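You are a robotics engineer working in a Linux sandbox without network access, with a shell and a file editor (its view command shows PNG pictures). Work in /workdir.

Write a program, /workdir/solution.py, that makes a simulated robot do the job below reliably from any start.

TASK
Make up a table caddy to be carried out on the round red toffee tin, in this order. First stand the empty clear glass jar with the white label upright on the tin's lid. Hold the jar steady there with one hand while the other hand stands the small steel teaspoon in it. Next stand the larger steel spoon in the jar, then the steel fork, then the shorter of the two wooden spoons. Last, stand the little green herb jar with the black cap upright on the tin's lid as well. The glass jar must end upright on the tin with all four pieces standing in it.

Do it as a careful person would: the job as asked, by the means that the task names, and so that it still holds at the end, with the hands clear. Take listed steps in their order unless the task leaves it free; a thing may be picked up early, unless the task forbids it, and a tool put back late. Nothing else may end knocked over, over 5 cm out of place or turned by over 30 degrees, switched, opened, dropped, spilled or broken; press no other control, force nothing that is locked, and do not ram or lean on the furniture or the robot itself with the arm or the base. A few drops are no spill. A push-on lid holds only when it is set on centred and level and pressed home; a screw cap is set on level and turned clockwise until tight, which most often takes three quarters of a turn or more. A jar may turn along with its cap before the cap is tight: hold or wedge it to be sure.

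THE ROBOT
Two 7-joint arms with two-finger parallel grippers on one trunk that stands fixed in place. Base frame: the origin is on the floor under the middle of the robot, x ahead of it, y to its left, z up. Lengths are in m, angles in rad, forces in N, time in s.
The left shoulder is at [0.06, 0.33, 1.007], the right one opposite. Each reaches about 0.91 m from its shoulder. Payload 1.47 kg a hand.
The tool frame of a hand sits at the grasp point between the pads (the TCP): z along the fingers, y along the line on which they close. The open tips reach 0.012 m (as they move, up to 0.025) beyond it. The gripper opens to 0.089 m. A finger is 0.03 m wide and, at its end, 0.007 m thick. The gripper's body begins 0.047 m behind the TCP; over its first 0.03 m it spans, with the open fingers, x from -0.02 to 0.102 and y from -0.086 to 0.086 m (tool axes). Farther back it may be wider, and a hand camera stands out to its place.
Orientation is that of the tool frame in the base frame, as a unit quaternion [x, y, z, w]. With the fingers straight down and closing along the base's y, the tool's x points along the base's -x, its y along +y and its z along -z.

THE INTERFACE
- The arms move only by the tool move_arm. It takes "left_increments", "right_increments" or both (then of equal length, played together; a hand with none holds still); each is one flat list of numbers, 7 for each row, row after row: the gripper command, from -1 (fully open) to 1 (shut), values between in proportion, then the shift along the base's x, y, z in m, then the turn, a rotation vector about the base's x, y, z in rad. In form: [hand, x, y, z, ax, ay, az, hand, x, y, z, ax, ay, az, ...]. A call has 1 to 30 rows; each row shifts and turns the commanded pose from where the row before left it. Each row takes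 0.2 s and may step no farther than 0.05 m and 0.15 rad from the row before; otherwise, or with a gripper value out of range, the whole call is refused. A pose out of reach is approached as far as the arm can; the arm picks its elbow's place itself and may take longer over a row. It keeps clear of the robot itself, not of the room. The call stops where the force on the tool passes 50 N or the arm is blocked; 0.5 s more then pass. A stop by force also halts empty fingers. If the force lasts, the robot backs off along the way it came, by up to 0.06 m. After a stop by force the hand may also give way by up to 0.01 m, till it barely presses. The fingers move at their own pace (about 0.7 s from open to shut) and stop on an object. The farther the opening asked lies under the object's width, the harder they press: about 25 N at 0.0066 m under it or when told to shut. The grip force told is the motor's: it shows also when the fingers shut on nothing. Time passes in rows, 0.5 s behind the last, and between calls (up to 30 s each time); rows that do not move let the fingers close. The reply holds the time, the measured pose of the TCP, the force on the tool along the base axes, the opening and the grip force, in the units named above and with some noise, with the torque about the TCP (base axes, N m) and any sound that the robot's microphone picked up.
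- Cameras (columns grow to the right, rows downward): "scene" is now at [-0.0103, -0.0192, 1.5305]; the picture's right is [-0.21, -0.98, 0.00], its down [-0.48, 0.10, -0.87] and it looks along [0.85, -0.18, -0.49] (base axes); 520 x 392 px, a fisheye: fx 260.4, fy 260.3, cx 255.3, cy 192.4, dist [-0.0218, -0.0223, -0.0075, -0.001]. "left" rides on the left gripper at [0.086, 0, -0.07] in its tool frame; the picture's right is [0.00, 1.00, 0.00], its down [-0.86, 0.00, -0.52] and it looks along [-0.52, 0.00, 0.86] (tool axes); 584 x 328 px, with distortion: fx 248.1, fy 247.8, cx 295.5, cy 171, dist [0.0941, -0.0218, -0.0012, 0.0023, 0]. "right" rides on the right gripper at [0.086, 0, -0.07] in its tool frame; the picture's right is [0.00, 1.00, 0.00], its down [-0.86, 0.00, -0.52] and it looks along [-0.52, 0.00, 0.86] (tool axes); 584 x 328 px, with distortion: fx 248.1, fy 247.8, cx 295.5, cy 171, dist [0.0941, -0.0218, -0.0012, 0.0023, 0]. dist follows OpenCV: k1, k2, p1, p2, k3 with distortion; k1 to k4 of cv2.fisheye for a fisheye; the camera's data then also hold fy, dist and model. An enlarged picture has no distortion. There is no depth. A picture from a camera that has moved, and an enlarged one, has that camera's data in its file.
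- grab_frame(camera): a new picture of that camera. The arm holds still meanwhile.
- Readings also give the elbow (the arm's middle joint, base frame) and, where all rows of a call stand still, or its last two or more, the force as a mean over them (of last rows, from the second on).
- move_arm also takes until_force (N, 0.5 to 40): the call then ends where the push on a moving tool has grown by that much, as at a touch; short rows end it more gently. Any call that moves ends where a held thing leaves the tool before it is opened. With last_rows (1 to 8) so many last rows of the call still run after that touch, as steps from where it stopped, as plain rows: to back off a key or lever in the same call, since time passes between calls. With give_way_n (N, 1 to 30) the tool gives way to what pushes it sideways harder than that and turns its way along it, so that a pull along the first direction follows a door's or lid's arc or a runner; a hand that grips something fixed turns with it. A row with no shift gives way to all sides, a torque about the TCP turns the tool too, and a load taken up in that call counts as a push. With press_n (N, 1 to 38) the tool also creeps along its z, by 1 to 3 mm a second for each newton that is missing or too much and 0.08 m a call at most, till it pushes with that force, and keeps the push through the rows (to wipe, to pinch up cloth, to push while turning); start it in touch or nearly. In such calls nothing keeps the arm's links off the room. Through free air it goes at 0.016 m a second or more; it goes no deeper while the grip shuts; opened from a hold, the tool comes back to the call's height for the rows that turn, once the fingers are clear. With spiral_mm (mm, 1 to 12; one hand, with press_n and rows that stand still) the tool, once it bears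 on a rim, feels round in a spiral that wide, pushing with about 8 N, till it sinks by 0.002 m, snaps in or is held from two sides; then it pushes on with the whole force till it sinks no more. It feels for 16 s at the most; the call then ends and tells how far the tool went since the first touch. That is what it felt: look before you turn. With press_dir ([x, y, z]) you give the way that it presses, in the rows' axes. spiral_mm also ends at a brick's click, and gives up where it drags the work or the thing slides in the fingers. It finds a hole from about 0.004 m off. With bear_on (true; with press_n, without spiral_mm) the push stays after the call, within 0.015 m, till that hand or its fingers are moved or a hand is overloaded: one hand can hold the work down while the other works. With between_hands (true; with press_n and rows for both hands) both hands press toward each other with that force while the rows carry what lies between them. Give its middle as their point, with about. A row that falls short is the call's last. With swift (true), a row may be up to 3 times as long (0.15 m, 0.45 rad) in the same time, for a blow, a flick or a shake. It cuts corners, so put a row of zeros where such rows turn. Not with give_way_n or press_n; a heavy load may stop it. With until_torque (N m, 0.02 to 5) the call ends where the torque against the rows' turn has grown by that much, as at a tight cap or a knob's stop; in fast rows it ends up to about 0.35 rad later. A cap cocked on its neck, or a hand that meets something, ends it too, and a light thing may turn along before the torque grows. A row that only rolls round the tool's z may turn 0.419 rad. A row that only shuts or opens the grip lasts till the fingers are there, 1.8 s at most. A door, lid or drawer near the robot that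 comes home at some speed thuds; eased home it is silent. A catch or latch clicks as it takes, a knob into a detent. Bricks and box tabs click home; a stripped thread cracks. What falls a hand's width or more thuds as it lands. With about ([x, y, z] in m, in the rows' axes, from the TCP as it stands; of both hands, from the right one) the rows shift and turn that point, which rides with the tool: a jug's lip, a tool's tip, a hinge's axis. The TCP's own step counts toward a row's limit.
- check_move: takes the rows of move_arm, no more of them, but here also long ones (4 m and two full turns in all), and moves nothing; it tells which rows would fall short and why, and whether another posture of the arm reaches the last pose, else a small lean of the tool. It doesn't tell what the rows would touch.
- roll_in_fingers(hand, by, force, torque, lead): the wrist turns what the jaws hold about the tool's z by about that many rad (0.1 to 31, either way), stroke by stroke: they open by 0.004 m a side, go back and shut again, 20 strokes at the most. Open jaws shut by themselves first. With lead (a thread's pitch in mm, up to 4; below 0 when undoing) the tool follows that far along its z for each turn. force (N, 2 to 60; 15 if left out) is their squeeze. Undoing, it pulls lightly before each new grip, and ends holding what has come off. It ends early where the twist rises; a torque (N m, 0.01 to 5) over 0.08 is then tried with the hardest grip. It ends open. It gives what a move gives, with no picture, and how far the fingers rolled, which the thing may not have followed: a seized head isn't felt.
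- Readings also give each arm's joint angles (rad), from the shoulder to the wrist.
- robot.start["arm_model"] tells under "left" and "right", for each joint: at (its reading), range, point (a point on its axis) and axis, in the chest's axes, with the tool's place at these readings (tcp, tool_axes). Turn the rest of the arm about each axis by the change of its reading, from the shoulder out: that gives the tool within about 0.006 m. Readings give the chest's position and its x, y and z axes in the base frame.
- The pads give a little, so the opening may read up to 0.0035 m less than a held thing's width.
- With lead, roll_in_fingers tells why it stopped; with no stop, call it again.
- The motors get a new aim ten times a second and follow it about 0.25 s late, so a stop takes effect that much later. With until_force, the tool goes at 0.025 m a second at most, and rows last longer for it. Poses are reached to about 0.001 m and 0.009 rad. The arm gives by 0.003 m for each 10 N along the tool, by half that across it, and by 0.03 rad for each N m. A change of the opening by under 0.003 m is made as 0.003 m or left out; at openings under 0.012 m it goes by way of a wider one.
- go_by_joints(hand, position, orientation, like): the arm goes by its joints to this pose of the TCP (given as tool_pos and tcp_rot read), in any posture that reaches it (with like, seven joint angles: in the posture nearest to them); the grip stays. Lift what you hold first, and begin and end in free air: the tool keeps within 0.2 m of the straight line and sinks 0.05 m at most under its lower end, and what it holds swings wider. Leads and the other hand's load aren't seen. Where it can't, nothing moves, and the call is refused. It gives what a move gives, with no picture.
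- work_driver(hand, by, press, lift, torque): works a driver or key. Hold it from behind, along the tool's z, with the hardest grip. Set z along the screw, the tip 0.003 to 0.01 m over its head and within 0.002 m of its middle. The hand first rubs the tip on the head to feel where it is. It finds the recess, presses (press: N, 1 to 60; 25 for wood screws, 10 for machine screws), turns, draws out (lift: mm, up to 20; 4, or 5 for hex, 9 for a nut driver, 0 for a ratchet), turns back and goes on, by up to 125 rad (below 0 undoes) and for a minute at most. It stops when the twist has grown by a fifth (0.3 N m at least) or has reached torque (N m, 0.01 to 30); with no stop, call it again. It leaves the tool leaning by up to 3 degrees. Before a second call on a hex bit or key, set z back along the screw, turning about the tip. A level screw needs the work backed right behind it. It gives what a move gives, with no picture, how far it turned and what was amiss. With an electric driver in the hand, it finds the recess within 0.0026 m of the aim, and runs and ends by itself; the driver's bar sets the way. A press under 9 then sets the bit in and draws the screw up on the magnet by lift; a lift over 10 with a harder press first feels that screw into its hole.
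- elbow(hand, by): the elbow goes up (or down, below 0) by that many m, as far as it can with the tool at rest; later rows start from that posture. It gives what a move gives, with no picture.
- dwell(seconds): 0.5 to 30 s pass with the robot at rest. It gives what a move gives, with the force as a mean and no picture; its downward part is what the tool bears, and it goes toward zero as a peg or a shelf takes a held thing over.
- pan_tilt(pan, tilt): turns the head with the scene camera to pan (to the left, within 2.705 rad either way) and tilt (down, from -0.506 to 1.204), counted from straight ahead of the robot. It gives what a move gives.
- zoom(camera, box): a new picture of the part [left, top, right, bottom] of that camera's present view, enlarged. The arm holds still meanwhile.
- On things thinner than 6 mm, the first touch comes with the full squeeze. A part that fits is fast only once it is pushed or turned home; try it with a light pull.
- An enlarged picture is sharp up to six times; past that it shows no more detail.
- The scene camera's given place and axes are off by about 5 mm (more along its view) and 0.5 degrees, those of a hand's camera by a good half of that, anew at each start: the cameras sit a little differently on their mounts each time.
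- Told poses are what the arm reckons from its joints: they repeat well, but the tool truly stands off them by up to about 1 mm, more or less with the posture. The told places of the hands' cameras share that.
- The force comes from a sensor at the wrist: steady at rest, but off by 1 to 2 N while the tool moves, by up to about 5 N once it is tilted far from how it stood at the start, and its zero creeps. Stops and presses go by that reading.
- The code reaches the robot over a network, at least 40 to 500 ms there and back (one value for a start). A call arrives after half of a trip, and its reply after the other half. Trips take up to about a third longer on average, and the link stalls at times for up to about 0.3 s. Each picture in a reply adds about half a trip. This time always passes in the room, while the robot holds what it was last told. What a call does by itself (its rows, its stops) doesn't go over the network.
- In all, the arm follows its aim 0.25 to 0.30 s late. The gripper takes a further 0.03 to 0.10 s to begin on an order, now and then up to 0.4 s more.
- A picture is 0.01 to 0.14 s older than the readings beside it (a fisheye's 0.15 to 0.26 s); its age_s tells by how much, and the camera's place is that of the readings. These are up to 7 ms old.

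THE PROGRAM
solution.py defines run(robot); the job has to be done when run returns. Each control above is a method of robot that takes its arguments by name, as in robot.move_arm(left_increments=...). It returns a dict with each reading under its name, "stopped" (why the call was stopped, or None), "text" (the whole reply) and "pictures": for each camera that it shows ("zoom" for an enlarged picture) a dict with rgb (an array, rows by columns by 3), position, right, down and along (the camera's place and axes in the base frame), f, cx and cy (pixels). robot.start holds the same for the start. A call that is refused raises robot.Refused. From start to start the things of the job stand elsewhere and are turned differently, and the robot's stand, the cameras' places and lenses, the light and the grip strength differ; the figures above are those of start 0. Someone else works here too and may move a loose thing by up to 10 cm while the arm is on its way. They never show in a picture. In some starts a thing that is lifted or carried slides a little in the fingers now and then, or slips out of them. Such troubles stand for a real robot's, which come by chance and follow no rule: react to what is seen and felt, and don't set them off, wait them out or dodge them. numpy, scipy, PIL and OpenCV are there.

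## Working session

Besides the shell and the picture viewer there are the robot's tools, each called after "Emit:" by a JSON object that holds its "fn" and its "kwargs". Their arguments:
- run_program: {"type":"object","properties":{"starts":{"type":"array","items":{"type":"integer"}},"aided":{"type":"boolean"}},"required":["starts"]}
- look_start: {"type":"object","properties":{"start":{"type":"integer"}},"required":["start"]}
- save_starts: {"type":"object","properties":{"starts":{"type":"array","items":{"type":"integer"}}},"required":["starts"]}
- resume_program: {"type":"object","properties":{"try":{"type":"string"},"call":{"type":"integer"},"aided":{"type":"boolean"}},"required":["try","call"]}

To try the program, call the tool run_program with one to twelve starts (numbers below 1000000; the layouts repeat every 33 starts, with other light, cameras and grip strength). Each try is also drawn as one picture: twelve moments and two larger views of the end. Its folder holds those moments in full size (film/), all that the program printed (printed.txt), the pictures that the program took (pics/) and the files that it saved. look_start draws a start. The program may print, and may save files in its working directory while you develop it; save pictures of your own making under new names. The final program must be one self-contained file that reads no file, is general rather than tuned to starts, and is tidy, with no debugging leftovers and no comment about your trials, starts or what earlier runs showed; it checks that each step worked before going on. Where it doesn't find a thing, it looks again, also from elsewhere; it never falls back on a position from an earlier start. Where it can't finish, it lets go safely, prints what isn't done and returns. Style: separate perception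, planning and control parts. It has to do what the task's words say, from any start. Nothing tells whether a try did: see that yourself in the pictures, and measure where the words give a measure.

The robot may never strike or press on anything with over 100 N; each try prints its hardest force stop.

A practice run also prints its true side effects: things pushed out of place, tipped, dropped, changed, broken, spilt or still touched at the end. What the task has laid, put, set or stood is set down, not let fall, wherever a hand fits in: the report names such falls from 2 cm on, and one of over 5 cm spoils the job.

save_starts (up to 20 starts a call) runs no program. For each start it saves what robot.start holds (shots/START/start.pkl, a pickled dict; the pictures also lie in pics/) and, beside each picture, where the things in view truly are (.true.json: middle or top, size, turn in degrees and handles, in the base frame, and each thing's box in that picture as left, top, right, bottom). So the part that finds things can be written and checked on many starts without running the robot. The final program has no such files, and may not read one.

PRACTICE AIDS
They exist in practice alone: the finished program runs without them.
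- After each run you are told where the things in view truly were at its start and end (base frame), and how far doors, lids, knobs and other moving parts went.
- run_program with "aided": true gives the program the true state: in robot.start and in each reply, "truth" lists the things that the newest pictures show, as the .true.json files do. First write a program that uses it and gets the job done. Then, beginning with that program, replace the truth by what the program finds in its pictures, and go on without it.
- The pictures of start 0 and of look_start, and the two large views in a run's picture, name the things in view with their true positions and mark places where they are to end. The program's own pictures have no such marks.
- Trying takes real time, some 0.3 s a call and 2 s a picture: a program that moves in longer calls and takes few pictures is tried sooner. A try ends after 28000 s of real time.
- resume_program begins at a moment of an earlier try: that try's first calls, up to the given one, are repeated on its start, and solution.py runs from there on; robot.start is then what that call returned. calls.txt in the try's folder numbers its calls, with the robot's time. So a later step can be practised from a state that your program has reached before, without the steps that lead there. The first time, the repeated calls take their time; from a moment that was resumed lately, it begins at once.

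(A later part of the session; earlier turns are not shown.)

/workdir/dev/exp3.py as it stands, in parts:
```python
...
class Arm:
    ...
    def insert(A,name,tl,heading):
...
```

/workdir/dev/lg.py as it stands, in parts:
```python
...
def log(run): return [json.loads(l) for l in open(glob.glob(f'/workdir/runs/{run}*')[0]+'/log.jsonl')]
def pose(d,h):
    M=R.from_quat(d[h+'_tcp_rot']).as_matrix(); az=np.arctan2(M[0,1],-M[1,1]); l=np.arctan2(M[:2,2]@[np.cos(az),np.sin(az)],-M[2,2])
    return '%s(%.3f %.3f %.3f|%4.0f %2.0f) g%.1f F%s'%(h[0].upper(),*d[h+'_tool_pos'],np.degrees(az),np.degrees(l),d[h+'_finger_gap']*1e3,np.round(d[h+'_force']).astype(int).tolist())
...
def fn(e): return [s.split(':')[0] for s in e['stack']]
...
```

Emit:
{"fn": "run_program", "kwargs": {"starts": [231,240,248,250,206,213,219,221,230,214], "aided": true}}

```text
start 231: the program ran to its end; ended at 446 s after 191 calls; force stops 0; side effects: none; picture: runs/025_start231/film.png
truly, at the start (base frame, m): glass jar middle [0.746, -0.23, 0.967], turned 6.0 degrees; tin of toffees middle [0.53, -0.08, 0.949], turned -90.0 degrees; teaspoon middle [0.58, -0.23, 0.917], turned 0.0 degrees; glass jar top [0.746, -0.23, 0.914], turned 6.0 degrees; spoon middle [0.505, 0.14, 0.919], turned -90.0 degrees; fork middle [0.57, 0.15, 0.921], turned -90.0 degrees; short wooden spoon middle [0.44, 0.15, 0.916], turned 0.0 degrees; spice jar middle [0.434, -0.219, 0.959], turned 141.0 degrees; blender plug middle [0.662, 0.057, 0.927], turned -58.0 degrees; hood fan button middle [0.53, -0.35, 1.655], slid to -0.0 (shut 0.0, open 0.002); salt lid middle [0.728, -0.112, 1.048], turned -142.0 degrees
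truly, at the end (base frame, m): glass jar middle [0.551, -0.07, 1.045], turned 1.0 degrees; tin of toffees middle [0.53, -0.08, 0.949], turned -90.0 degrees; teaspoon middle [0.556, -0.088, 1.054], turned -174.0 degrees; glass jar top [0.551, -0.07, 0.992], turned 1.0 degrees; spoon middle [0.565, -0.089, 1.079], turned 124.0 degrees; fork middle [0.561, -0.078, 1.078], turned 128.0 degrees; short wooden spoon middle [0.564, -0.087, 1.108], turned 32.0 degrees; spice jar middle [0.492, -0.119, 1.037], turned 154.0 degrees; front left ring knob middle [0.414, -0.452, 0.812], turned to 0.0 degrees (shut 0.0, open 180.0); front right ring knob middle [0.414, -0.524, 0.812], turned to 0.0 degrees (shut 0.0, open 180.0); rear left ring knob middle [0.414, -0.596, 0.812], turned to 0.0 degrees (shut 0.0, open 180.0); scouring sponge middle [0.63, 0.31, 0.924]; rear right ring knob middle [0.414, -0.668, 0.812], turned to 0.0 degrees (shut 0.0, open 180.0); apricot middle [0.693, 0.316, 0.949], turned -90.0 degrees; tomato middle [0.72, 0.357, 0.955], turned 160.0 degrees; tomato middle [0.704, 0.274, 0.954], turned 110.0 degrees
truly, parts that move: hood fan button slides from 0 (shut) to 2 (open) mm: -0 at the start, -0 to -0 on the way, -0 at the end; front left ring knob turns from 0 (shut) to 180 (open) degrees: 0 at the start, 0 to 0 on the way, 0 at the end; front right ring knob turns from 0 (shut) to 180 (open) degrees: 0 at the start, 0 to 0 on the way, 0 at the end; rear left ring knob turns from 0 (shut) to 180 (open) degrees: 0 at the start, 0 to 0 on the way, 0 at the end; rear right ring knob turns from 0 (shut) to 180 (open) degrees: 0 at the start, 0 to 0 on the way, 0 at the end; blender button slides from 0 (shut) to 2 (open) mm: -0 at the start, -0 to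 -0 on the way, -0 at the end; utensil drawer slides from 0 (shut) to 370 (open) mm: 0 at the start, 0 to 0 on the way, 0 at the end
Setback: the right hand lost its load.
Setback: the left hand lost its load.
The caddy is made up.

start 240: the program ran to its end; ended at 650 s after 259 calls; force stops 0; side effects: none; picture: runs/025_start240/film.png
truly, at the start (base frame, m): glass jar middle [0.643, -0.187, 0.967], turned 103.0 degrees; tin of toffees middle [0.471, -0.049, 0.949], turned -91.0 degrees; teaspoon middle [0.48, -0.18, 0.917], turned 0.0 degrees; glass jar top [0.643, -0.187, 0.914], turned 103.0 degrees; spoon middle [0.405, 0.19, 0.919], turned -90.0 degrees; fork middle [0.47, 0.2, 0.921], turned -90.0 degrees; short wooden spoon middle [0.34, 0.2, 0.916], turned 0.0 degrees; spice jar middle [0.349, -0.203, 0.959], turned 148.0 degrees; salt lid middle [0.628, -0.062, 1.048], turned -142.0 degrees; salt canister middle [0.628, -0.062, 0.981], turned -142.0 degrees; blender plug middle [0.562, 0.107, 0.927], turned -58.0 degrees; front left ring knob middle [0.314, -0.402, 0.812], turned to 0.0 degrees (shut 0.0, open 180.0); tomato middle [0.707, 0.19, 1.12], turned 61.0 degrees
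truly, at the end (base frame, m): glass jar middle [0.485, -0.026, 1.045], turned 103.0 degrees; tin of toffees middle [0.471, -0.049, 0.949], turned -91.0 degrees; teaspoon middle [0.498, -0.034, 1.056], turned -122.0 degrees; glass jar top [0.485, -0.026, 0.992], turned 103.0 degrees; spoon middle [0.496, -0.046, 1.078], turned 164.0 degrees; fork middle [0.485, -0.04, 1.077], turned 105.0 degrees; short wooden spoon middle [0.499, -0.048, 1.106], turned 22.0 degrees; spice jar middle [0.449, -0.098, 1.037], turned 147.0 degrees; scouring sponge middle [0.53, 0.36, 0.924]; apricot middle [0.593, 0.366, 0.949], turned -90.0 degrees; front left ring knob middle [0.314, -0.402, 0.812], turned to 0.0 degrees (shut 0.0, open 180.0); front right ring knob middle [0.314, -0.474, 0.812], turned to 0.0 degrees (shut 0.0, open 180.0); tomato middle [0.62, 0.408, 0.955], turned 160.0 degrees; tomato middle [0.604, 0.324, 0.954], turned 110.0 degrees; rear left ring knob middle [0.314, -0.546, 0.812], turned to 0.0 degrees (shut 0.0, open 180.0); rear right ring knob middle [0.314, -0.618, 0.812], turned to 0.0 degrees (shut 0.0, open 180.0)
truly, parts that move: front left ring knob turns from 0 (shut) to 180 (open) degrees: 0 at the start, 0 to 0 on the way, 0 at the end; front right ring knob turns from 0 (shut) to 180 (open) degrees: 0 at the start, 0 to 0 on the way, 0 at the end; rear left ring knob turns from 0 (shut) to 180 (open) degrees: 0 at the start, 0 to 0 on the way, 0 at the end; rear right ring knob turns from 0 (shut) to 180 (open) degrees: 0 at the start, 0 to 0 on the way, 0 at the end; blender button slides from 0 (shut) to 2 (open) mm: -0 at the start, -0 to -0 on the way, -0 at the end; utensil drawer slides from 0 (shut) to 370 (open) mm: 0 at the start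, 0 to 0 on the way, 0 at the end
Setback: the fingers did not close on the teaspoon's handle.
Setback: the fingers did not close on the teaspoon's handle.
The caddy is made up.

start 248: the program ran to its end; ended at 423 s after 177 calls; force stops 0; side effects: none; picture: runs/025_start248/film.png
truly, at the start (base frame, m): glass jar middle [0.617, -0.131, 0.967], turned 74.0 degrees; tin of toffees middle [0.43, 0.02, 0.949], turned -90.0 degrees; teaspoon middle [0.48, -0.13, 0.917], turned 0.0 degrees; glass jar top [0.617, -0.131, 0.914], turned 74.0 degrees; spoon middle [0.405, 0.24, 0.919], turned -90.0 degrees; fork middle [0.47, 0.25, 0.921], turned -90.0 degrees; short wooden spoon middle [0.34, 0.25, 0.916], turned 0.0 degrees; spice jar middle [0.353, -0.123, 0.959], turned 49.0 degrees; salt lid middle [0.628, -0.012, 1.048], turned -142.0 degrees; salt canister middle [0.628, -0.012, 0.981], turned -142.0 degrees; flat grater middle [0.76, -0.096, 1.061], turned -114.0 degrees
truly, at the end (base frame, m): glass jar middle [0.453, 0.03, 1.045], turned 87.0 degrees; tin of toffees middle [0.43, 0.02, 0.949], turned -90.0 degrees; teaspoon middle [0.462, 0.025, 1.053], turned -117.0 degrees; glass jar top [0.453, 0.03, 0.992], turned 87.0 degrees; spoon middle [0.458, 0.008, 1.078], turned 148.0 degrees; fork middle [0.449, 0.017, 1.077], turned 89.0 degrees; short wooden spoon middle [0.462, 0.007, 1.106], turned 27.0 degrees; spice jar middle [0.4, -0.025, 1.037], turned 30.0 degrees; scouring sponge middle [0.53, 0.41, 0.924]; apricot middle [0.593, 0.416, 0.949], turned -90.0 degrees; front right ring knob middle [0.314, -0.424, 0.812], turned to 0.0 degrees (shut 0.0, open 180.0); tomato middle [0.604, 0.374, 0.954],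 turned 110.0 degrees; front left ring knob middle [0.314, -0.352, 0.812], turned to 0.0 degrees (shut 0.0, open 180.0); rear left ring knob middle [0.314, -0.496, 0.812], turned to 0.0 degrees (shut 0.0, open 180.0); tomato middle [0.62, 0.457, 0.955], turned 160.0 degrees; rear right ring knob middle [0.314, -0.568, 0.812], turned to 0.0 degrees (shut 0.0, open 180.0)
truly, parts that move: hood fan button slides from 0 (shut) to 2 (open) mm: -0 at the start, -0 to -0 on the way, -0 at the end; hood light button slides from 0 (shut) to 2 (open) mm: -0 at the start, -0 to -0 on the way, -0 at the end; front right ring knob turns from 0 (shut) to 180 (open) degrees: 0 at the start, 0 to 0 on the way, 0 at the end; front left ring knob turns from 0 (shut) to 180 (open) degrees: 0 at the start, 0 to 0 on the way, 0 at the end; rear left ring knob turns from 0 (shut) to 180 (open) degrees: 0 at the start, 0 to 0 on the way, 0 at the end; rear right ring knob turns from 0 (shut) to 180 (open) degrees: 0 at the start, 0 to 0 on the way, 0 at the end; blender button slides from 0 (shut) to 2 (open) mm: -0 at the start, -0 to -0 on the way, -0 at the end; utensil drawer slides from 0 (shut) to 370 (open) mm: 0 at the start, 0 to 0 on the way, 0 at the end
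The caddy is made up.

start 250: the program ran to its end; ended at 433 s after 176 calls; force stops 0; side effects: none; picture: runs/025_start250/film.png
truly, at the start (base frame, m): glass jar middle [0.757, -0.174, 0.967], turned 107.0 degrees; tin of toffees middle [0.53, -0.03, 0.949], turned -90.0 degrees; teaspoon middle [0.58, -0.18, 0.917], turned 0.0 degrees; glass jar top [0.757, -0.174, 0.914], turned 107.0 degrees; spoon middle [0.505, 0.19, 0.919], turned -90.0 degrees; fork middle [0.57, 0.2, 0.921], turned -90.0 degrees; short wooden spoon middle [0.44, 0.2, 0.916], turned 0.0 degrees; spice jar middle [0.437, -0.173, 0.959], turned 51.0 degrees
truly, at the end (base frame, m): glass jar middle [0.555, -0.009, 1.045], turned 101.0 degrees; tin of toffees middle [0.53, -0.03, 0.949], turned -90.0 degrees; teaspoon middle [0.565, -0.019, 1.055], turned -133.0 degrees; glass jar top [0.555, -0.009, 0.992], turned 101.0 degrees; spoon middle [0.561, -0.029, 1.077], turned 147.0 degrees; fork middle [0.553, -0.02, 1.079], turned 102.0 degrees; short wooden spoon middle [0.57, -0.03, 1.107], turned 24.0 degrees; spice jar middle [0.508, -0.079, 1.037], turned 52.0 degrees; front left ring knob middle [0.414, -0.402, 0.812], turned to 0.0 degrees (shut 0.0, open 180.0); front right ring knob middle [0.414, -0.474, 0.812], turned to 0.0 degrees (shut 0.0, open 180.0); rear left ring knob middle [0.414, -0.546, 0.812], turned to 0.0 degrees (shut 0.0, open 180.0); scouring sponge middle [0.63, 0.36, 0.924]; rear right ring knob middle [0.414, -0.618, 0.812], turned to 0.0 degrees (shut 0.0, open 180.0); apricot middle [0.693, 0.366, 0.949], turned -90.0 degrees; tomato middle [0.704, 0.324, 0.954], turned 110.0 degrees; tomato middle [0.72, 0.408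, 0.955], turned 160.0 degrees
truly, parts that move: front left ring knob turns from 0 (shut) to 180 (open) degrees: 0 at the start, 0 to 0 on the way, 0 at the end; front right ring knob turns from 0 (shut) to 180 (open) degrees: 0 at the start, 0 to 0 on the way, 0 at the end; rear left ring knob turns from 0 (shut) to 180 (open) degrees: 0 at the start, 0 to 0 on the way, 0 at the end; rear right ring knob turns from 0 (shut) to 180 (open) degrees: 0 at the start, 0 to 0 on the way, 0 at the end; oven heat knob turns from 0 (shut) to 220 (open) degrees: 0 at the start, 0 to 0 on the way, 0 at the end; utensil drawer slides from 0 (shut) to 370 (open) mm: 0 at the start, 0 to 0 on the way, 0 at the end; blender button slides from 0 (shut) to 2 (open) mm: -0 at the start, -0 to -0 on the way, -0 at the end
The caddy is made up.

start 206: the program ran to its end; ended at 397 s after 176 calls; force stops 0; side effects: none; picture: runs/025_start206/film.png
truly, at the start (base frame, m): glass jar middle [0.698, -0.144, 0.968], turned 40.0 degrees; tin of toffees middle [0.46, 0.008, 0.949], turned -4.0 degrees; teaspoon middle [0.53, -0.13, 0.917], turned 0.0 degrees; glass jar top [0.698, -0.145, 0.915], turned 40.0 degrees; spoon middle [0.455, 0.24, 0.919], turned -90.0 degrees; fork middle [0.533, 0.231, 0.921], turned 90.0 degrees; short wooden spoon middle [0.39, 0.25, 0.916], turned 0.0 degrees; spice jar middle [0.381, -0.149, 0.959], turned -14.0 degrees; salt lid middle [0.678, -0.012, 1.048], turned -142.0 degrees
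truly, at the end (base frame, m): glass jar middle [0.488, 0.046, 1.045], turned 19.0 degrees; tin of toffees middle [0.46, 0.008, 0.949], turned -4.0 degrees; teaspoon middle [0.499, 0.047, 1.053], turned -85.0 degrees; glass jar top [0.488, 0.046, 0.992], turned 19.0 degrees; spoon middle [0.503, 0.027, 1.078], turned 177.0 degrees; fork middle [0.49, 0.032, 1.077], turned 111.0 degrees; short wooden spoon middle [0.505, 0.025, 1.105], turned 17.0 degrees; spice jar middle [0.439, -0.04, 1.037], turned -14.0 degrees; scouring sponge middle [0.58, 0.41, 0.924]; front right ring knob middle [0.364, -0.424, 0.812], turned to 0.0 degrees (shut 0.0, open 180.0); front left ring knob middle [0.364, -0.352, 0.812], turned to 0.0 degrees (shut 0.0, open 180.0); rear left ring knob middle [0.364, -0.496, 0.812], turned to 0.0 degrees (shut 0.0, open 180.0); rear right ring knob middle [0.364, -0.568, 0.812], turned to 0.0 degrees (shut 0.0, open 180.0); apricot middle [0.643, 0.416, 0.949], turned -90.0 degrees; tomato middle [0.654, 0.374, 0.954], turned 110.0 degrees; tomato middle [0.67, 0.457, 0.955], turned 160.0 degrees
truly, parts that move: hood fan button slides from 0 (shut) to 2 (open) mm: -0 at the start, -0 to -0 on the way, -0 at the end; hood light button slides from 0 (shut) to 2 (open) mm: -0 at the start, -0 to -0 on the way, -0 at the end; front right ring knob turns from 0 (shut) to 180 (open) degrees: 0 at the start, 0 to 0 on the way, 0 at the end; front left ring knob turns from 0 (shut) to 180 (open) degrees: 0 at the start, 0 to 0 on the way, 0 at the end; rear left ring knob turns from 0 (shut) to 180 (open) degrees: 0 at the start, 0 to 0 on the way, 0 at the end; rear right ring knob turns from 0 (shut) to 180 (open) degrees: 0 at the start, 0 to 0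 on the way, 0 at the end; blender button slides from 0 (shut) to 2 (open) mm: -0 at the start, -0 to -0 on the way, -0 at the end; utensil drawer slides from 0 (shut) to 370 (open) mm: 0 at the start, 0 to 0 on the way, 0 at the end
The caddy is made up.

start 213: the program ran to its end; ended at 483 s after 220 calls; force stops 0; side effects: none; picture: runs/025_start213/film.png
truly, at the start (base frame, m): glass jar middle [0.7, -0.17, 0.967], turned -170.0 degrees; tin of toffees middle [0.48, -0.03, 0.949], turned -90.0 degrees; teaspoon middle [0.565, -0.199, 0.917], turned -157.0 degrees; glass jar top [0.7, -0.17, 0.914], turned -170.0 degrees; spoon middle [0.457, 0.174, 0.919], turned 99.0 degrees; fork middle [0.52, 0.2, 0.921], turned -90.0 degrees; short wooden spoon middle [0.39, 0.2, 0.916], turned 0.0 degrees; spice jar middle [0.441, -0.208, 0.959], turned -98.0 degrees; salt lid middle [0.678, -0.062, 1.048], turned -142.0 degrees; salt canister middle [0.678, -0.062, 0.981], turned -142.0 degrees; blender plug middle [0.612, 0.107, 0.927], turned -58.0 degrees
truly, at the end (base frame, m): glass jar middle [0.501, 0.005, 1.045], turned -167.0 degrees; tin of toffees middle [0.48, -0.03, 0.949], turned -90.0 degrees; teaspoon middle [0.511, 0.004, 1.053], turned -96.0 degrees; glass jar top [0.501, 0.005, 0.992], turned -167.0 degrees; spoon middle [0.518, -0.007, 1.076], turned -173.0 degrees; fork middle [0.487, -0.013, 1.079], turned 99.0 degrees; short wooden spoon middle [0.499, -0.022, 1.101], turned 36.0 degrees; spice jar middle [0.457, -0.079, 1.037], turned -96.0 degrees; front left ring knob middle [0.364, -0.402, 0.812], turned to 0.0 degrees (shut 0.0, open 180.0); scouring sponge middle [0.58, 0.36, 0.924]; front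 right ring knob middle [0.364, -0.474, 0.812], turned to 0.0 degrees (shut 0.0, open 180.0); rear left ring knob middle [0.364, -0.546, 0.812], turned to 0.0 degrees (shut 0.0, open 180.0); apricot middle [0.643, 0.366, 0.949], turned -90.0 degrees; tomato middle [0.654, 0.324, 0.954], turned 110.0 degrees; tomato middle [0.67, 0.407, 0.955], turned 160.0 degrees; rear right ring knob middle [0.364, -0.618, 0.812], turned to 0.0 degrees (shut 0.0, open 180.0)
truly, parts that move: cutlery drawer slides from 0 (shut) to 370 (open) mm: 0 at the start, 0 to 0 on the way, 0 at the end; front left ring knob turns from 0 (shut) to 180 (open) degrees: 0 at the start, 0 to 0 on the way, 0 at the end; front right ring knob turns from 0 (shut) to 180 (open) degrees: 0 at the start, 0 to 0 on the way, 0 at the end; rear left ring knob turns from 0 (shut) to 180 (open) degrees: 0 at the start, 0 to 0 on the way, 0 at the end; rear right ring knob turns from 0 (shut) to 180 (open) degrees: 0 at the start, 0 to 0 on the way, 0 at the end; blender button slides from 0 (shut) to 2 (open) mm: -0 at the start, -0 to -0 on the way, -0 at the end; utensil drawer slides from 0 (shut) to 370 (open) mm: 0 at the start, 0 to 0 on the way, 0 at the end
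Setback: the right hand lost its load.
Setback: the fingers did not close on the teaspoon's handle.
The caddy is made up.

start 219: the program ran to its end; ended at 537 s after 209 calls; force stops 0; side effects: none; picture: runs/025_start219/film.png
truly, at the start (base frame, m): glass jar middle [0.677, -0.187, 0.967], turned 94.0 degrees; tin of toffees middle [0.48, -0.03, 0.949], turned -90.0 degrees; teaspoon middle [0.53, -0.18, 0.917], turned 0.0 degrees; glass jar top [0.677, -0.187, 0.914], turned 94.0 degrees; spoon middle [0.455, 0.19, 0.919], turned -90.0 degrees; fork middle [0.513, 0.24, 0.921], turned 82.0 degrees; short wooden spoon middle [0.39, 0.2, 0.916], turned 0.0 degrees; spice jar middle [0.367, -0.195, 0.959], turned 88.0 degrees
truly, at the end (base frame, m): glass jar middle [0.502, 0.007, 1.045], turned 93.0 degrees; tin of toffees middle [0.48, -0.03, 0.949], turned -90.0 degrees; teaspoon middle [0.508, 0.001, 1.053], turned -126.0 degrees; glass jar top [0.502, 0.007, 0.992], turned 93.0 degrees; spoon middle [0.512, -0.014, 1.079], turned 132.0 degrees; fork middle [0.502, -0.006, 1.077], turned 109.0 degrees; short wooden spoon middle [0.513, -0.014, 1.106], turned 30.0 degrees; spice jar middle [0.456, -0.079, 1.037], turned 86.0 degrees; front left ring knob middle [0.364, -0.402, 0.812], turned to 0.0 degrees (shut 0.0, open 180.0); scouring sponge middle [0.58, 0.36, 0.924]; front right ring knob middle [0.364, -0.474, 0.812], turned to 0.0 degrees (shut 0.0, open 180.0); rear left ring knob middle [0.364, -0.546, 0.812], turned to 0.0 degrees (shut 0.0, open 180.0); apricot middle [0.643, 0.366, 0.949], turned -90.0 degrees; tomato middle [0.654, 0.324, 0.954], turned 110.0 degrees; tomato middle [0.67, 0.408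, 0.955], turned 160.0 degrees; rear right ring knob middle [0.364, -0.618, 0.812], turned to 0.0 degrees (shut 0.0, open 180.0)
truly, parts that move: cutlery drawer slides from 0 (shut) to 370 (open) mm: 0 at the start, 0 to 0 on the way, 0 at the end; front left ring knob turns from 0 (shut) to 180 (open) degrees: 0 at the start, 0 to 0 on the way, 0 at the end; front right ring knob turns from 0 (shut) to 180 (open) degrees: 0 at the start, 0 to 0 on the way, 0 at the end; rear left ring knob turns from 0 (shut) to 180 (open) degrees: 0 at the start, 0 to 0 on the way, 0 at the end; rear right ring knob turns from 0 (shut) to 180 (open) degrees: 0 at the start, 0 to 0 on the way, 0 at the end; blender button slides from 0 (shut) to 2 (open) mm: -0 at the start, -0 to -0 on the way, -0 at the end; utensil drawer slides from 0 (shut) to 370 (open) mm: 0 at the start, 0 to 0 on the way, 0 at the end
Setback: the glass jar has moved.
The caddy is made up.

start 221: the program ran to its end; ended at 485 s after 203 calls; force stops 0; side effects: none; picture: runs/025_start221/film.png
truly, at the start (base frame, m): glass jar middle [0.681, -0.173, 0.967], turned -174.0 degrees; tin of toffees middle [0.48, -0.03, 0.949], turned -90.0 degrees; teaspoon middle [0.53, -0.18, 0.917], turned 0.0 degrees; glass jar top [0.681, -0.173, 0.914], turned -174.0 degrees; spoon middle [0.455, 0.19, 0.919], turned -90.0 degrees; fork middle [0.52, 0.2, 0.921], turned -90.0 degrees; short wooden spoon middle [0.39, 0.2, 0.916], turned 0.0 degrees; spice jar middle [0.417, -0.182, 0.959], turned 77.0 degrees; blender plug middle [0.612, 0.107, 0.927], turned -58.0 degrees; salt lid middle [0.678, -0.062, 1.048], turned -142.0 degrees; salt canister middle [0.678, -0.062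, 0.981], turned -142.0 degrees; lime middle [0.696, 0.262, 0.96], turned -89.0 degrees; scouring sponge middle [0.58, 0.36, 0.924]; tomato middle [0.654, 0.324, 0.954], turned 110.0 degrees; courgette middle [0.731, 0.182, 0.95], turned -90.0 degrees; slotted wooden block middle [0.746, 0.055, 1.008], turned -90.0 degrees
truly, at the end (base frame, m): glass jar middle [0.507, -0.01, 1.045], turned -180.0 degrees; tin of toffees middle [0.48, -0.03, 0.949], turned -90.0 degrees; teaspoon middle [0.506, -0.012, 1.052], turned -148.0 degrees; glass jar top [0.507, -0.01, 0.992], turned -180.0 degrees; spoon middle [0.528, -0.023, 1.077], turned 99.0 degrees; fork middle [0.514, -0.022, 1.077], turned 127.0 degrees; short wooden spoon middle [0.506, -0.037, 1.104], turned 27.0 degrees; spice jar middle [0.461, -0.08, 1.037], turned 70.0 degrees; front left ring knob middle [0.364, -0.402, 0.812], turned to 0.0 degrees (shut 0.0, open 180.0); scouring sponge middle [0.58, 0.36, 0.924]; front right ring knob middle [0.364, -0.474, 0.812], turned to 0.0 degrees (shut 0.0, open 180.0); rear left ring knob middle [0.364, -0.546, 0.812], turned to 0.0 degrees (shut 0.0, open 180.0); apricot middle [0.643, 0.366, 0.949], turned -90.0 degrees; tomato middle [0.654, 0.324, 0.954], turned 110.0 degrees; tomato middle [0.67, 0.407, 0.955], turned 160.0 degrees; rear right ring knob middle [0.364, -0.618, 0.812], turned to 0.0 degrees (shut 0.0, open 180.0)
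truly, parts that move: hood fan button slides from 0 (shut) to 2 (open) mm: -0 at the start, -0 to -0 on the way, -0 at the end; cutlery drawer slides from 0 (shut) to 370 (open) mm: 0 at the start, 0 to 0 on the way, 0 at the end; front left ring knob turns from 0 (shut) to 180 (open) degrees: 0 at the start, 0 to 0 on the way, 0 at the end; front right ring knob turns from 0 (shut) to 180 (open) degrees: 0 at the start, 0 to 0 on the way, 0 at the end; rear left ring knob turns from 0 (shut) to 180 (open) degrees: 0 at the start, 0 to 0 on the way, 0 at the end; rear right ring knob turns from 0 (shut) to 180 (open) degrees: 0 at the start, 0 to 0 on the way, 0 at the end; blender button slides from 0 (shut) to 2 (open) mm: -0 at the start, -0 to -0 on the way, -0 at the end; utensil drawer slides from 0 (shut) to 370 (open) mm: 0 at the start, 0 to 0 on the way, 0 at the end
Setback: the right hand lost its load.
The caddy is made up.

start 230: the program ran to its end; ended at 1073 s after 418 calls; force stops 0; side effects: none; picture: runs/025_start230/film.png
truly, at the start (base frame, m): glass jar middle [0.745, -0.192, 0.967], turned 41.0 degrees; tin of toffees middle [0.53, -0.03, 0.949], turned -90.0 degrees; teaspoon middle [0.58, -0.18, 0.917], turned 0.0 degrees; glass jar top [0.745, -0.192, 0.914], turned 41.0 degrees; spoon middle [0.508, 0.255, 0.919], turned -92.0 degrees; fork middle [0.57, 0.2, 0.921], turned -90.0 degrees; short wooden spoon middle [0.44, 0.2, 0.916], turned 0.0 degrees; spice jar middle [0.471, -0.183, 0.959], turned 95.0 degrees; blender plug middle [0.662, 0.107, 0.927], turned -58.0 degrees; scouring sponge middle [0.63, 0.36, 0.924]
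truly, at the end (base frame, m): glass jar middle [0.558, -0.003, 1.045], turned 33.0 degrees; tin of toffees middle [0.53, -0.03, 0.949], turned -90.0 degrees; teaspoon middle [0.72, -0.216, 0.917], turned -17.0 degrees; glass jar top [0.558, -0.003, 0.992], turned 33.0 degrees; spoon middle [0.508, 0.255, 0.919], turned -92.0 degrees; fork middle [0.57, 0.2, 0.921], turned -90.0 degrees; short wooden spoon middle [0.44, 0.2, 0.916], turned 0.0 degrees; spice jar middle [0.471, -0.183, 0.959], turned 95.0 degrees; front left ring knob middle [0.414, -0.402, 0.812], turned to 0.0 degrees (shut 0.0, open 180.0); front right ring knob middle [0.414, -0.474, 0.812], turned to 0.0 degrees (shut 0.0, open 180.0); rear left ring knob middle [0.414, -0.546, 0.812], turned to 0.0 degrees (shut 0.0, open 180.0); scouring sponge middle [0.63, 0.36, 0.924]; rear right ring knob middle [0.414, -0.618, 0.812], turned to 0.0 degrees (shut 0.0, open 180.0); apricot middle [0.693, 0.366, 0.949], turned -90.0 degrees; tomato middle [0.704, 0.324, 0.954], turned 110.0 degrees; tomato middle [0.72, 0.407, 0.955], turned 160.0 degrees
truly, parts that move: front left ring knob turns from 0 (shut) to 180 (open) degrees: 0 at the start, 0 to 0 on the way, 0 at the end; front right ring knob turns from 0 (shut) to 180 (open) degrees: 0 at the start, 0 to 0 on the way, 0 at the end; rear left ring knob turns from 0 (shut) to 180 (open) degrees: 0 at the start, 0 to 0 on the way, 0 at the end; rear right ring knob turns from 0 (shut) to 180 (open) degrees: 0 at the start, 0 to 0 on the way, 0 at the end; oven heat knob turns from 0 (shut) to 220 (open) degrees: 0 at the start, 0 to 0 on the way, 0 at the end; blender button slides from 0 (shut) to 2 (open) mm: -0 at the start, -0 to -0 on the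 way, -0 at the end; utensil drawer slides from 0 (shut) to 370 (open) mm: 0 at the start, 0 to 0 on the way, 0 at the end
Setback: the right hand lost its load.
Setback: the fingers did not close on the teaspoon's handle.
Setback: the fingers did not close on the teaspoon's handle.
Setback: the right hand lost its load.
Setback: the fingers did not close on the teaspoon's handle.
Setback: the fingers did not close on the teaspoon's handle.
Setback: the fingers did not close on the teaspoon's handle.
Setback: the fingers did not close on the teaspoon's handle.
Setback: the fingers did not close on the teaspoon's handle.
Not in place: teaspoon, spoon, fork, short wooden spoon, herb jar.

start 214: the program ran to its end; ended at 547 s after 209 calls; force stops 0; side effects: none; picture: runs/025_start214/film.png
truly, at the start (base frame, m): glass jar middle [0.734, -0.136, 0.967], turned -98.0 degrees; tin of toffees middle [0.48, 0.02, 0.949], turned -90.0 degrees; teaspoon middle [0.53, -0.13, 0.917], turned 0.0 degrees; glass jar top [0.734, -0.136, 0.914], turned -98.0 degrees; spoon middle [0.455, 0.24, 0.919], turned -90.0 degrees; fork middle [0.523, 0.339, 0.921], turned -88.0 degrees; short wooden spoon middle [0.39, 0.25, 0.916], turned 0.0 degrees; spice jar middle [0.367, -0.126, 0.959], turned -5.0 degrees
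truly, at the end (base frame, m): glass jar middle [0.499, 0.048, 1.045], turned -94.0 degrees; tin of toffees middle [0.48, 0.02, 0.949], turned -90.0 degrees; teaspoon middle [0.511, 0.042, 1.054], turned -116.0 degrees; glass jar top [0.499, 0.048, 0.992], turned -94.0 degrees; spoon middle [0.516, 0.028, 1.079], turned 137.0 degrees; fork middle [0.504, 0.034, 1.076], turned 120.0 degrees; short wooden spoon middle [0.508, 0.025, 1.105], turned 60.0 degrees; spice jar middle [0.459, -0.022, 1.037], turned -7.0 degrees; scouring sponge middle [0.58, 0.41, 0.924]; front right ring knob middle [0.364, -0.424, 0.812], turned to 0.0 degrees (shut 0.0, open 180.0); front left ring knob middle [0.364, -0.352, 0.812], turned to 0.0 degrees (shut 0.0, open 180.0); rear left ring knob middle [0.364, -0.496, 0.812], turned to 0.0 degrees (shut 0.0, open 180.0); rear right ring knob middle [0.364, -0.568, 0.812], turned to 0.0 degrees (shut 0.0, open 180.0); apricot middle [0.643, 0.416, 0.949], turned -90.0 degrees; tomato middle [0.654, 0.374, 0.954], turned 110.0 degrees; tomato middle [0.67, 0.457, 0.955], turned 160.0 degrees
truly, parts that move: front right ring knob turns from 0 (shut) to 180 (open) degrees: 0 at the start, 0 to 0 on the way, 0 at the end; front left ring knob turns from 0 (shut) to 180 (open) degrees: 0 at the start, 0 to 0 on the way, 0 at the end; rear left ring knob turns from 0 (shut) to 180 (open) degrees: 0 at the start, 0 to 0 on the way, 0 at the end; rear right ring knob turns from 0 (shut) to 180 (open) degrees: 0 at the start, 0 to 0 on the way, 0 at the end; oven heat knob turns from 0 (shut) to 220 (open) degrees: 0 at the start, 0 to 0 on the way, 0 at the end; blender button slides from 0 (shut) to 2 (open) mm: -0 at the start, -0 to -0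 on the way, -0 at the end; utensil drawer slides from 0 (shut) to 370 (open) mm: 0 at the start, 0 to 0 on the way, 0 at the end; cutlery drawer slides from 0 (shut) to 370 (open) mm: 0 at the start, 0 to 0 on the way, 0 at the end
Setback: the glass jar has moved.
The caddy is made up.
```

```bash
cd /workdir/dev; cat > /tmp/pin.py <<'E'
import sys; sys.path.insert(0,'/workdir/dev')
import lg,numpy as np
for r in sys.argv[1:]:
    L=lg.log(r); print(r); last=None
    for d in L:
        st=lg.fn(d)
        for t in d.get('truth',[]):
            if t['name']=='teaspoon' and d['pics']:
                c=(np.round(t['centre'],3).tolist(),t['yaw'])
                if c!=last: print('     ',d['n'],'truth',c); last=c
        if ('pinch_piece' in st or 'press_on_piece' in st) and ('feel' in st or 'take' in st) and 'right_increments' in d['args'] or 'left the tool' in (d.get('stopped') or '') or st[3:5]==['slide_into_the_open','stand_piece']:
            print(d['n'],[s for s in st if s in('feel','take','press_on_piece','bring_to_mouth','pick_up_piece','slide_into_the_open')],lg.pose(d,'right'),(d.get('stopped') or '')[:16])
E
python3 /tmp/pin.py 025_start230 025_start240 025_start213
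```

```text
025_start230
      0 truth ([0.58, -0.18, 0.917], 0.0)
30 [] R(0.740 -0.197 1.062|  42 72) g0.0 F[-3, 2, 2] stopped in row 5
67 ['feel', 'press_on_piece', 'slide_into_the_open'] R(0.584 -0.180 0.935| -89 -0) g0.0 F[0, 0, 0] stopped in row 6
      72 truth ([0.668, -0.15, 0.917], -1.0)
86 ['feel', 'press_on_piece', 'slide_into_the_open'] R(0.644 -0.149 0.942| -91  0) g0.0 F[0, 1, 1] stopped in row 6
      91 truth ([0.711, -0.166, 0.917], -1.0)
111 ['feel', 'pick_up_piece'] R(0.660 -0.164 0.938| 179 -11) g30.4 F[-1, 0, 2] stopped in row 6
112 ['take', 'pick_up_piece'] R(0.660 -0.165 0.940| 179 -11) g0.0 F[0, 0, 3] stopped in row 1
113 ['take', 'pick_up_piece'] R(0.660 -0.165 0.940| 179 -11) g29.9 F[-1, 1, 1] 
      121 truth ([0.711, -0.176, 0.917], -7.0)
148 ['feel', 'pick_up_piece'] R(0.652 -0.168 0.935| 170  0) g29.7 F[0, 0, 1] stopped in row 6
149 ['take', 'pick_up_piece'] R(0.653 -0.168 0.942| 171 -0) g2.8 F[-1, 0, 9] 
150 ['take', 'pick_up_piece'] R(0.653 -0.168 0.942| 171 -0) g29.9 F[0, 1, 0] 
      158 truth ([0.713, -0.173, 0.917], -6.0)
197 ['feel', 'pick_up_piece'] R(0.663 -0.168 0.938| 175 -11) g29.2 F[-1, 0, 2] stopped in row 6
198 ['take', 'pick_up_piece'] R(0.662 -0.168 0.938| 175 -11) g9.2 F[-1, 1, 1] 
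199 ['pick_up_piece'] R(0.663 -0.169 1.026| 175 -11) g0.0 F[0, 0, 1] stopped in row 5
      206 truth ([0.717, -0.207, 0.915], -3.0)
226 ['feel', 'pick_up_piece'] R(0.662 -0.202 0.935| 177  0) g29.7 F[0, 1, 1] stopped in row 6
227 ['take', 'pick_up_piece'] R(0.662 -0.202 0.935| 177  0) g3.7 F[0, 1, 0] 
228 ['take', 'pick_up_piece'] R(0.661 -0.202 0.936| 177  0) g29.9 F[0, 1, 0] 
      235 truth ([0.716, -0.216, 0.917], -9.0)
262 ['feel', 'pick_up_piece'] R(0.663 -0.200 0.939| 165 -23) g29.7 F[-1, 1, 2] stopped in row 6
263 ['take', 'pick_up_piece'] R(0.663 -0.199 0.941| 165 -23) g0.0 F[-2, 1, 5] 
264 ['take', 'pick_up_piece'] R(0.663 -0.200 0.939| 165 -23) g29.9 F[-2, 1, 3] 
      271 truth ([0.716, -0.215, 0.917], -11.0)
309 ['feel', 'pick_up_piece'] R(0.670 -0.202 0.935| 164 -0) g29.7 F[0, 1, 1] stopped in row 6
310 ['take', 'pick_up_piece'] R(0.670 -0.203 0.939| 164 -0) g3.9 F[-2, -1, 6] 
311 ['take', 'pick_up_piece'] R(0.670 -0.203 0.939| 164 -0) g29.9 F[0, 1, 0] 
      318 truth ([0.719, -0.205, 0.917], -6.0)
357 ['feel', 'pick_up_piece'] R(0.660 -0.198 0.938| 173 -12) g30.4 F[-1, 0, 2] stopped in row 6
358 ['take', 'pick_up_piece'] R(0.660 -0.197 0.939| 173 -12) g0.0 F[-1, 2, 4] 
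359 ['take', 'pick_up_piece'] R(0.659 -0.198 0.938| 173 -12) g29.9 F[-1, 1, 2] 
      367 truth ([0.713, -0.229, 0.92], -26.0)
406 ['feel', 'pick_up_piece'] R(0.665 -0.203 0.935| 151  0) g29.9 F[-1, 1, 1] stopped in row 6
407 ['take', 'pick_up_piece'] R(0.666 -0.203 0.942| 151 -0) g3.7 F[-2, 0, 9] 
408 ['take', 'pick_up_piece'] R(0.665 -0.204 0.942| 151 -0) g29.9 F[0, 1, 1] 
      416 truth ([0.72, -0.216, 0.917], -17.0)
025_start240
      0 truth ([0.48, -0.18, 0.917], 0.0)
50 ['feel', 'press_on_piece', 'slide_into_the_open'] R(0.485 -0.183 0.948| -89  0) g0.0 F[0, 0, 0] stopped in row 6
      54 truth ([0.599, -0.183, 0.917], 0.0)
76 ['feel', 'pick_up_piece'] R(0.557 -0.185 0.938| 180  9) g29.7 F[0, -1, 1] stopped in row 6
77 ['take', 'pick_up_piece'] R(0.557 -0.183 0.941|-180  9) g3.2 F[-1, 2, 5] 
78 ['take', 'pick_up_piece'] R(0.557 -0.184 0.941|-180  9) g30.0 F[0, 0, 0] 
      85 truth ([0.598, -0.195, 0.917], -13.0)
111 ['feel', 'pick_up_piece'] R(0.555 -0.187 0.938| 167  8) g29.7 F[0, 0, 1] stopped in row 6
112 ['take', 'pick_up_piece'] R(0.555 -0.186 0.941| 167  9) g3.5 F[0, 1, 4] 
113 ['take', 'pick_up_piece'] R(0.555 -0.187 0.938| 167  9) g30.0 F[0, 0, 0] 
      120 truth ([0.595, -0.204, 0.917], -25.0)
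158 ['feel', 'pick_up_piece'] R(0.561 -0.189 0.939| 154 17) g29.7 F[-1, 0, 1] stopped in row 6
159 ['take', 'pick_up_piece'] R(0.561 -0.189 0.939| 155 17) g8.1 F[0, 0, 1] 
      162 truth ([0.482, -0.27, 1.006], -106.0)
      164 truth ([0.492, -0.003, 1.147], -124.0)
      173 truth ([0.486, -0.013, 1.058], -125.0)
      196 truth ([0.493, -0.03, 1.059], 168.0)
      218 truth ([0.496, -0.031, 1.058], -157.0)
      239 truth ([0.498, -0.034, 1.056], -122.0)
025_start213
      0 truth ([0.565, -0.199, 0.917], -157.0)
56 ['feel', 'pick_up_piece'] R(0.607 -0.180 0.935|  24  0) g29.7 F[0, 0, 1] stopped in row 6
57 ['take', 'pick_up_piece'] R(0.607 -0.180 0.936|  24  0) g8.8 F[-1, 0, 2] 
58 ['pick_up_piece'] R(0.607 -0.180 1.023|  24  0) g0.0 F[0, 0, 0] stopped in row 5
      65 truth ([0.567, -0.2, 0.917], -158.0)
84 ['feel', 'pick_up_piece'] R(0.612 -0.179 0.936|  24 -0) g29.7 F[0, 0, 1] stopped in row 6
85 ['take', 'pick_up_piece'] R(0.613 -0.180 0.939|  24  0) g4.0 F[0, -1, 5] 
86 ['take', 'pick_up_piece'] R(0.613 -0.180 0.939|  24  0) g29.9 F[0, 0, 0] 
      93 truth ([0.564, -0.192, 0.917], -165.0)
119 ['feel', 'pick_up_piece'] R(0.604 -0.181 0.937|  15  8) g29.7 F[-1, -1, 1] stopped in row 6
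120 ['take', 'pick_up_piece'] R(0.604 -0.180 0.937|  15  9) g8.4 F[0, 0, 0] 
      123 truth ([0.481, -0.249, 1.048], -126.0)
      125 truth ([0.502, 0.014, 1.148], -144.0)
      134 truth ([0.494, -0.004, 1.052], -141.0)
      157 truth ([0.517, 0.011, 1.058], -125.0)
      179 truth ([0.509, 0.005, 1.053], -114.0)
      200 truth ([0.511, 0.004, 1.053], -96.0)
```

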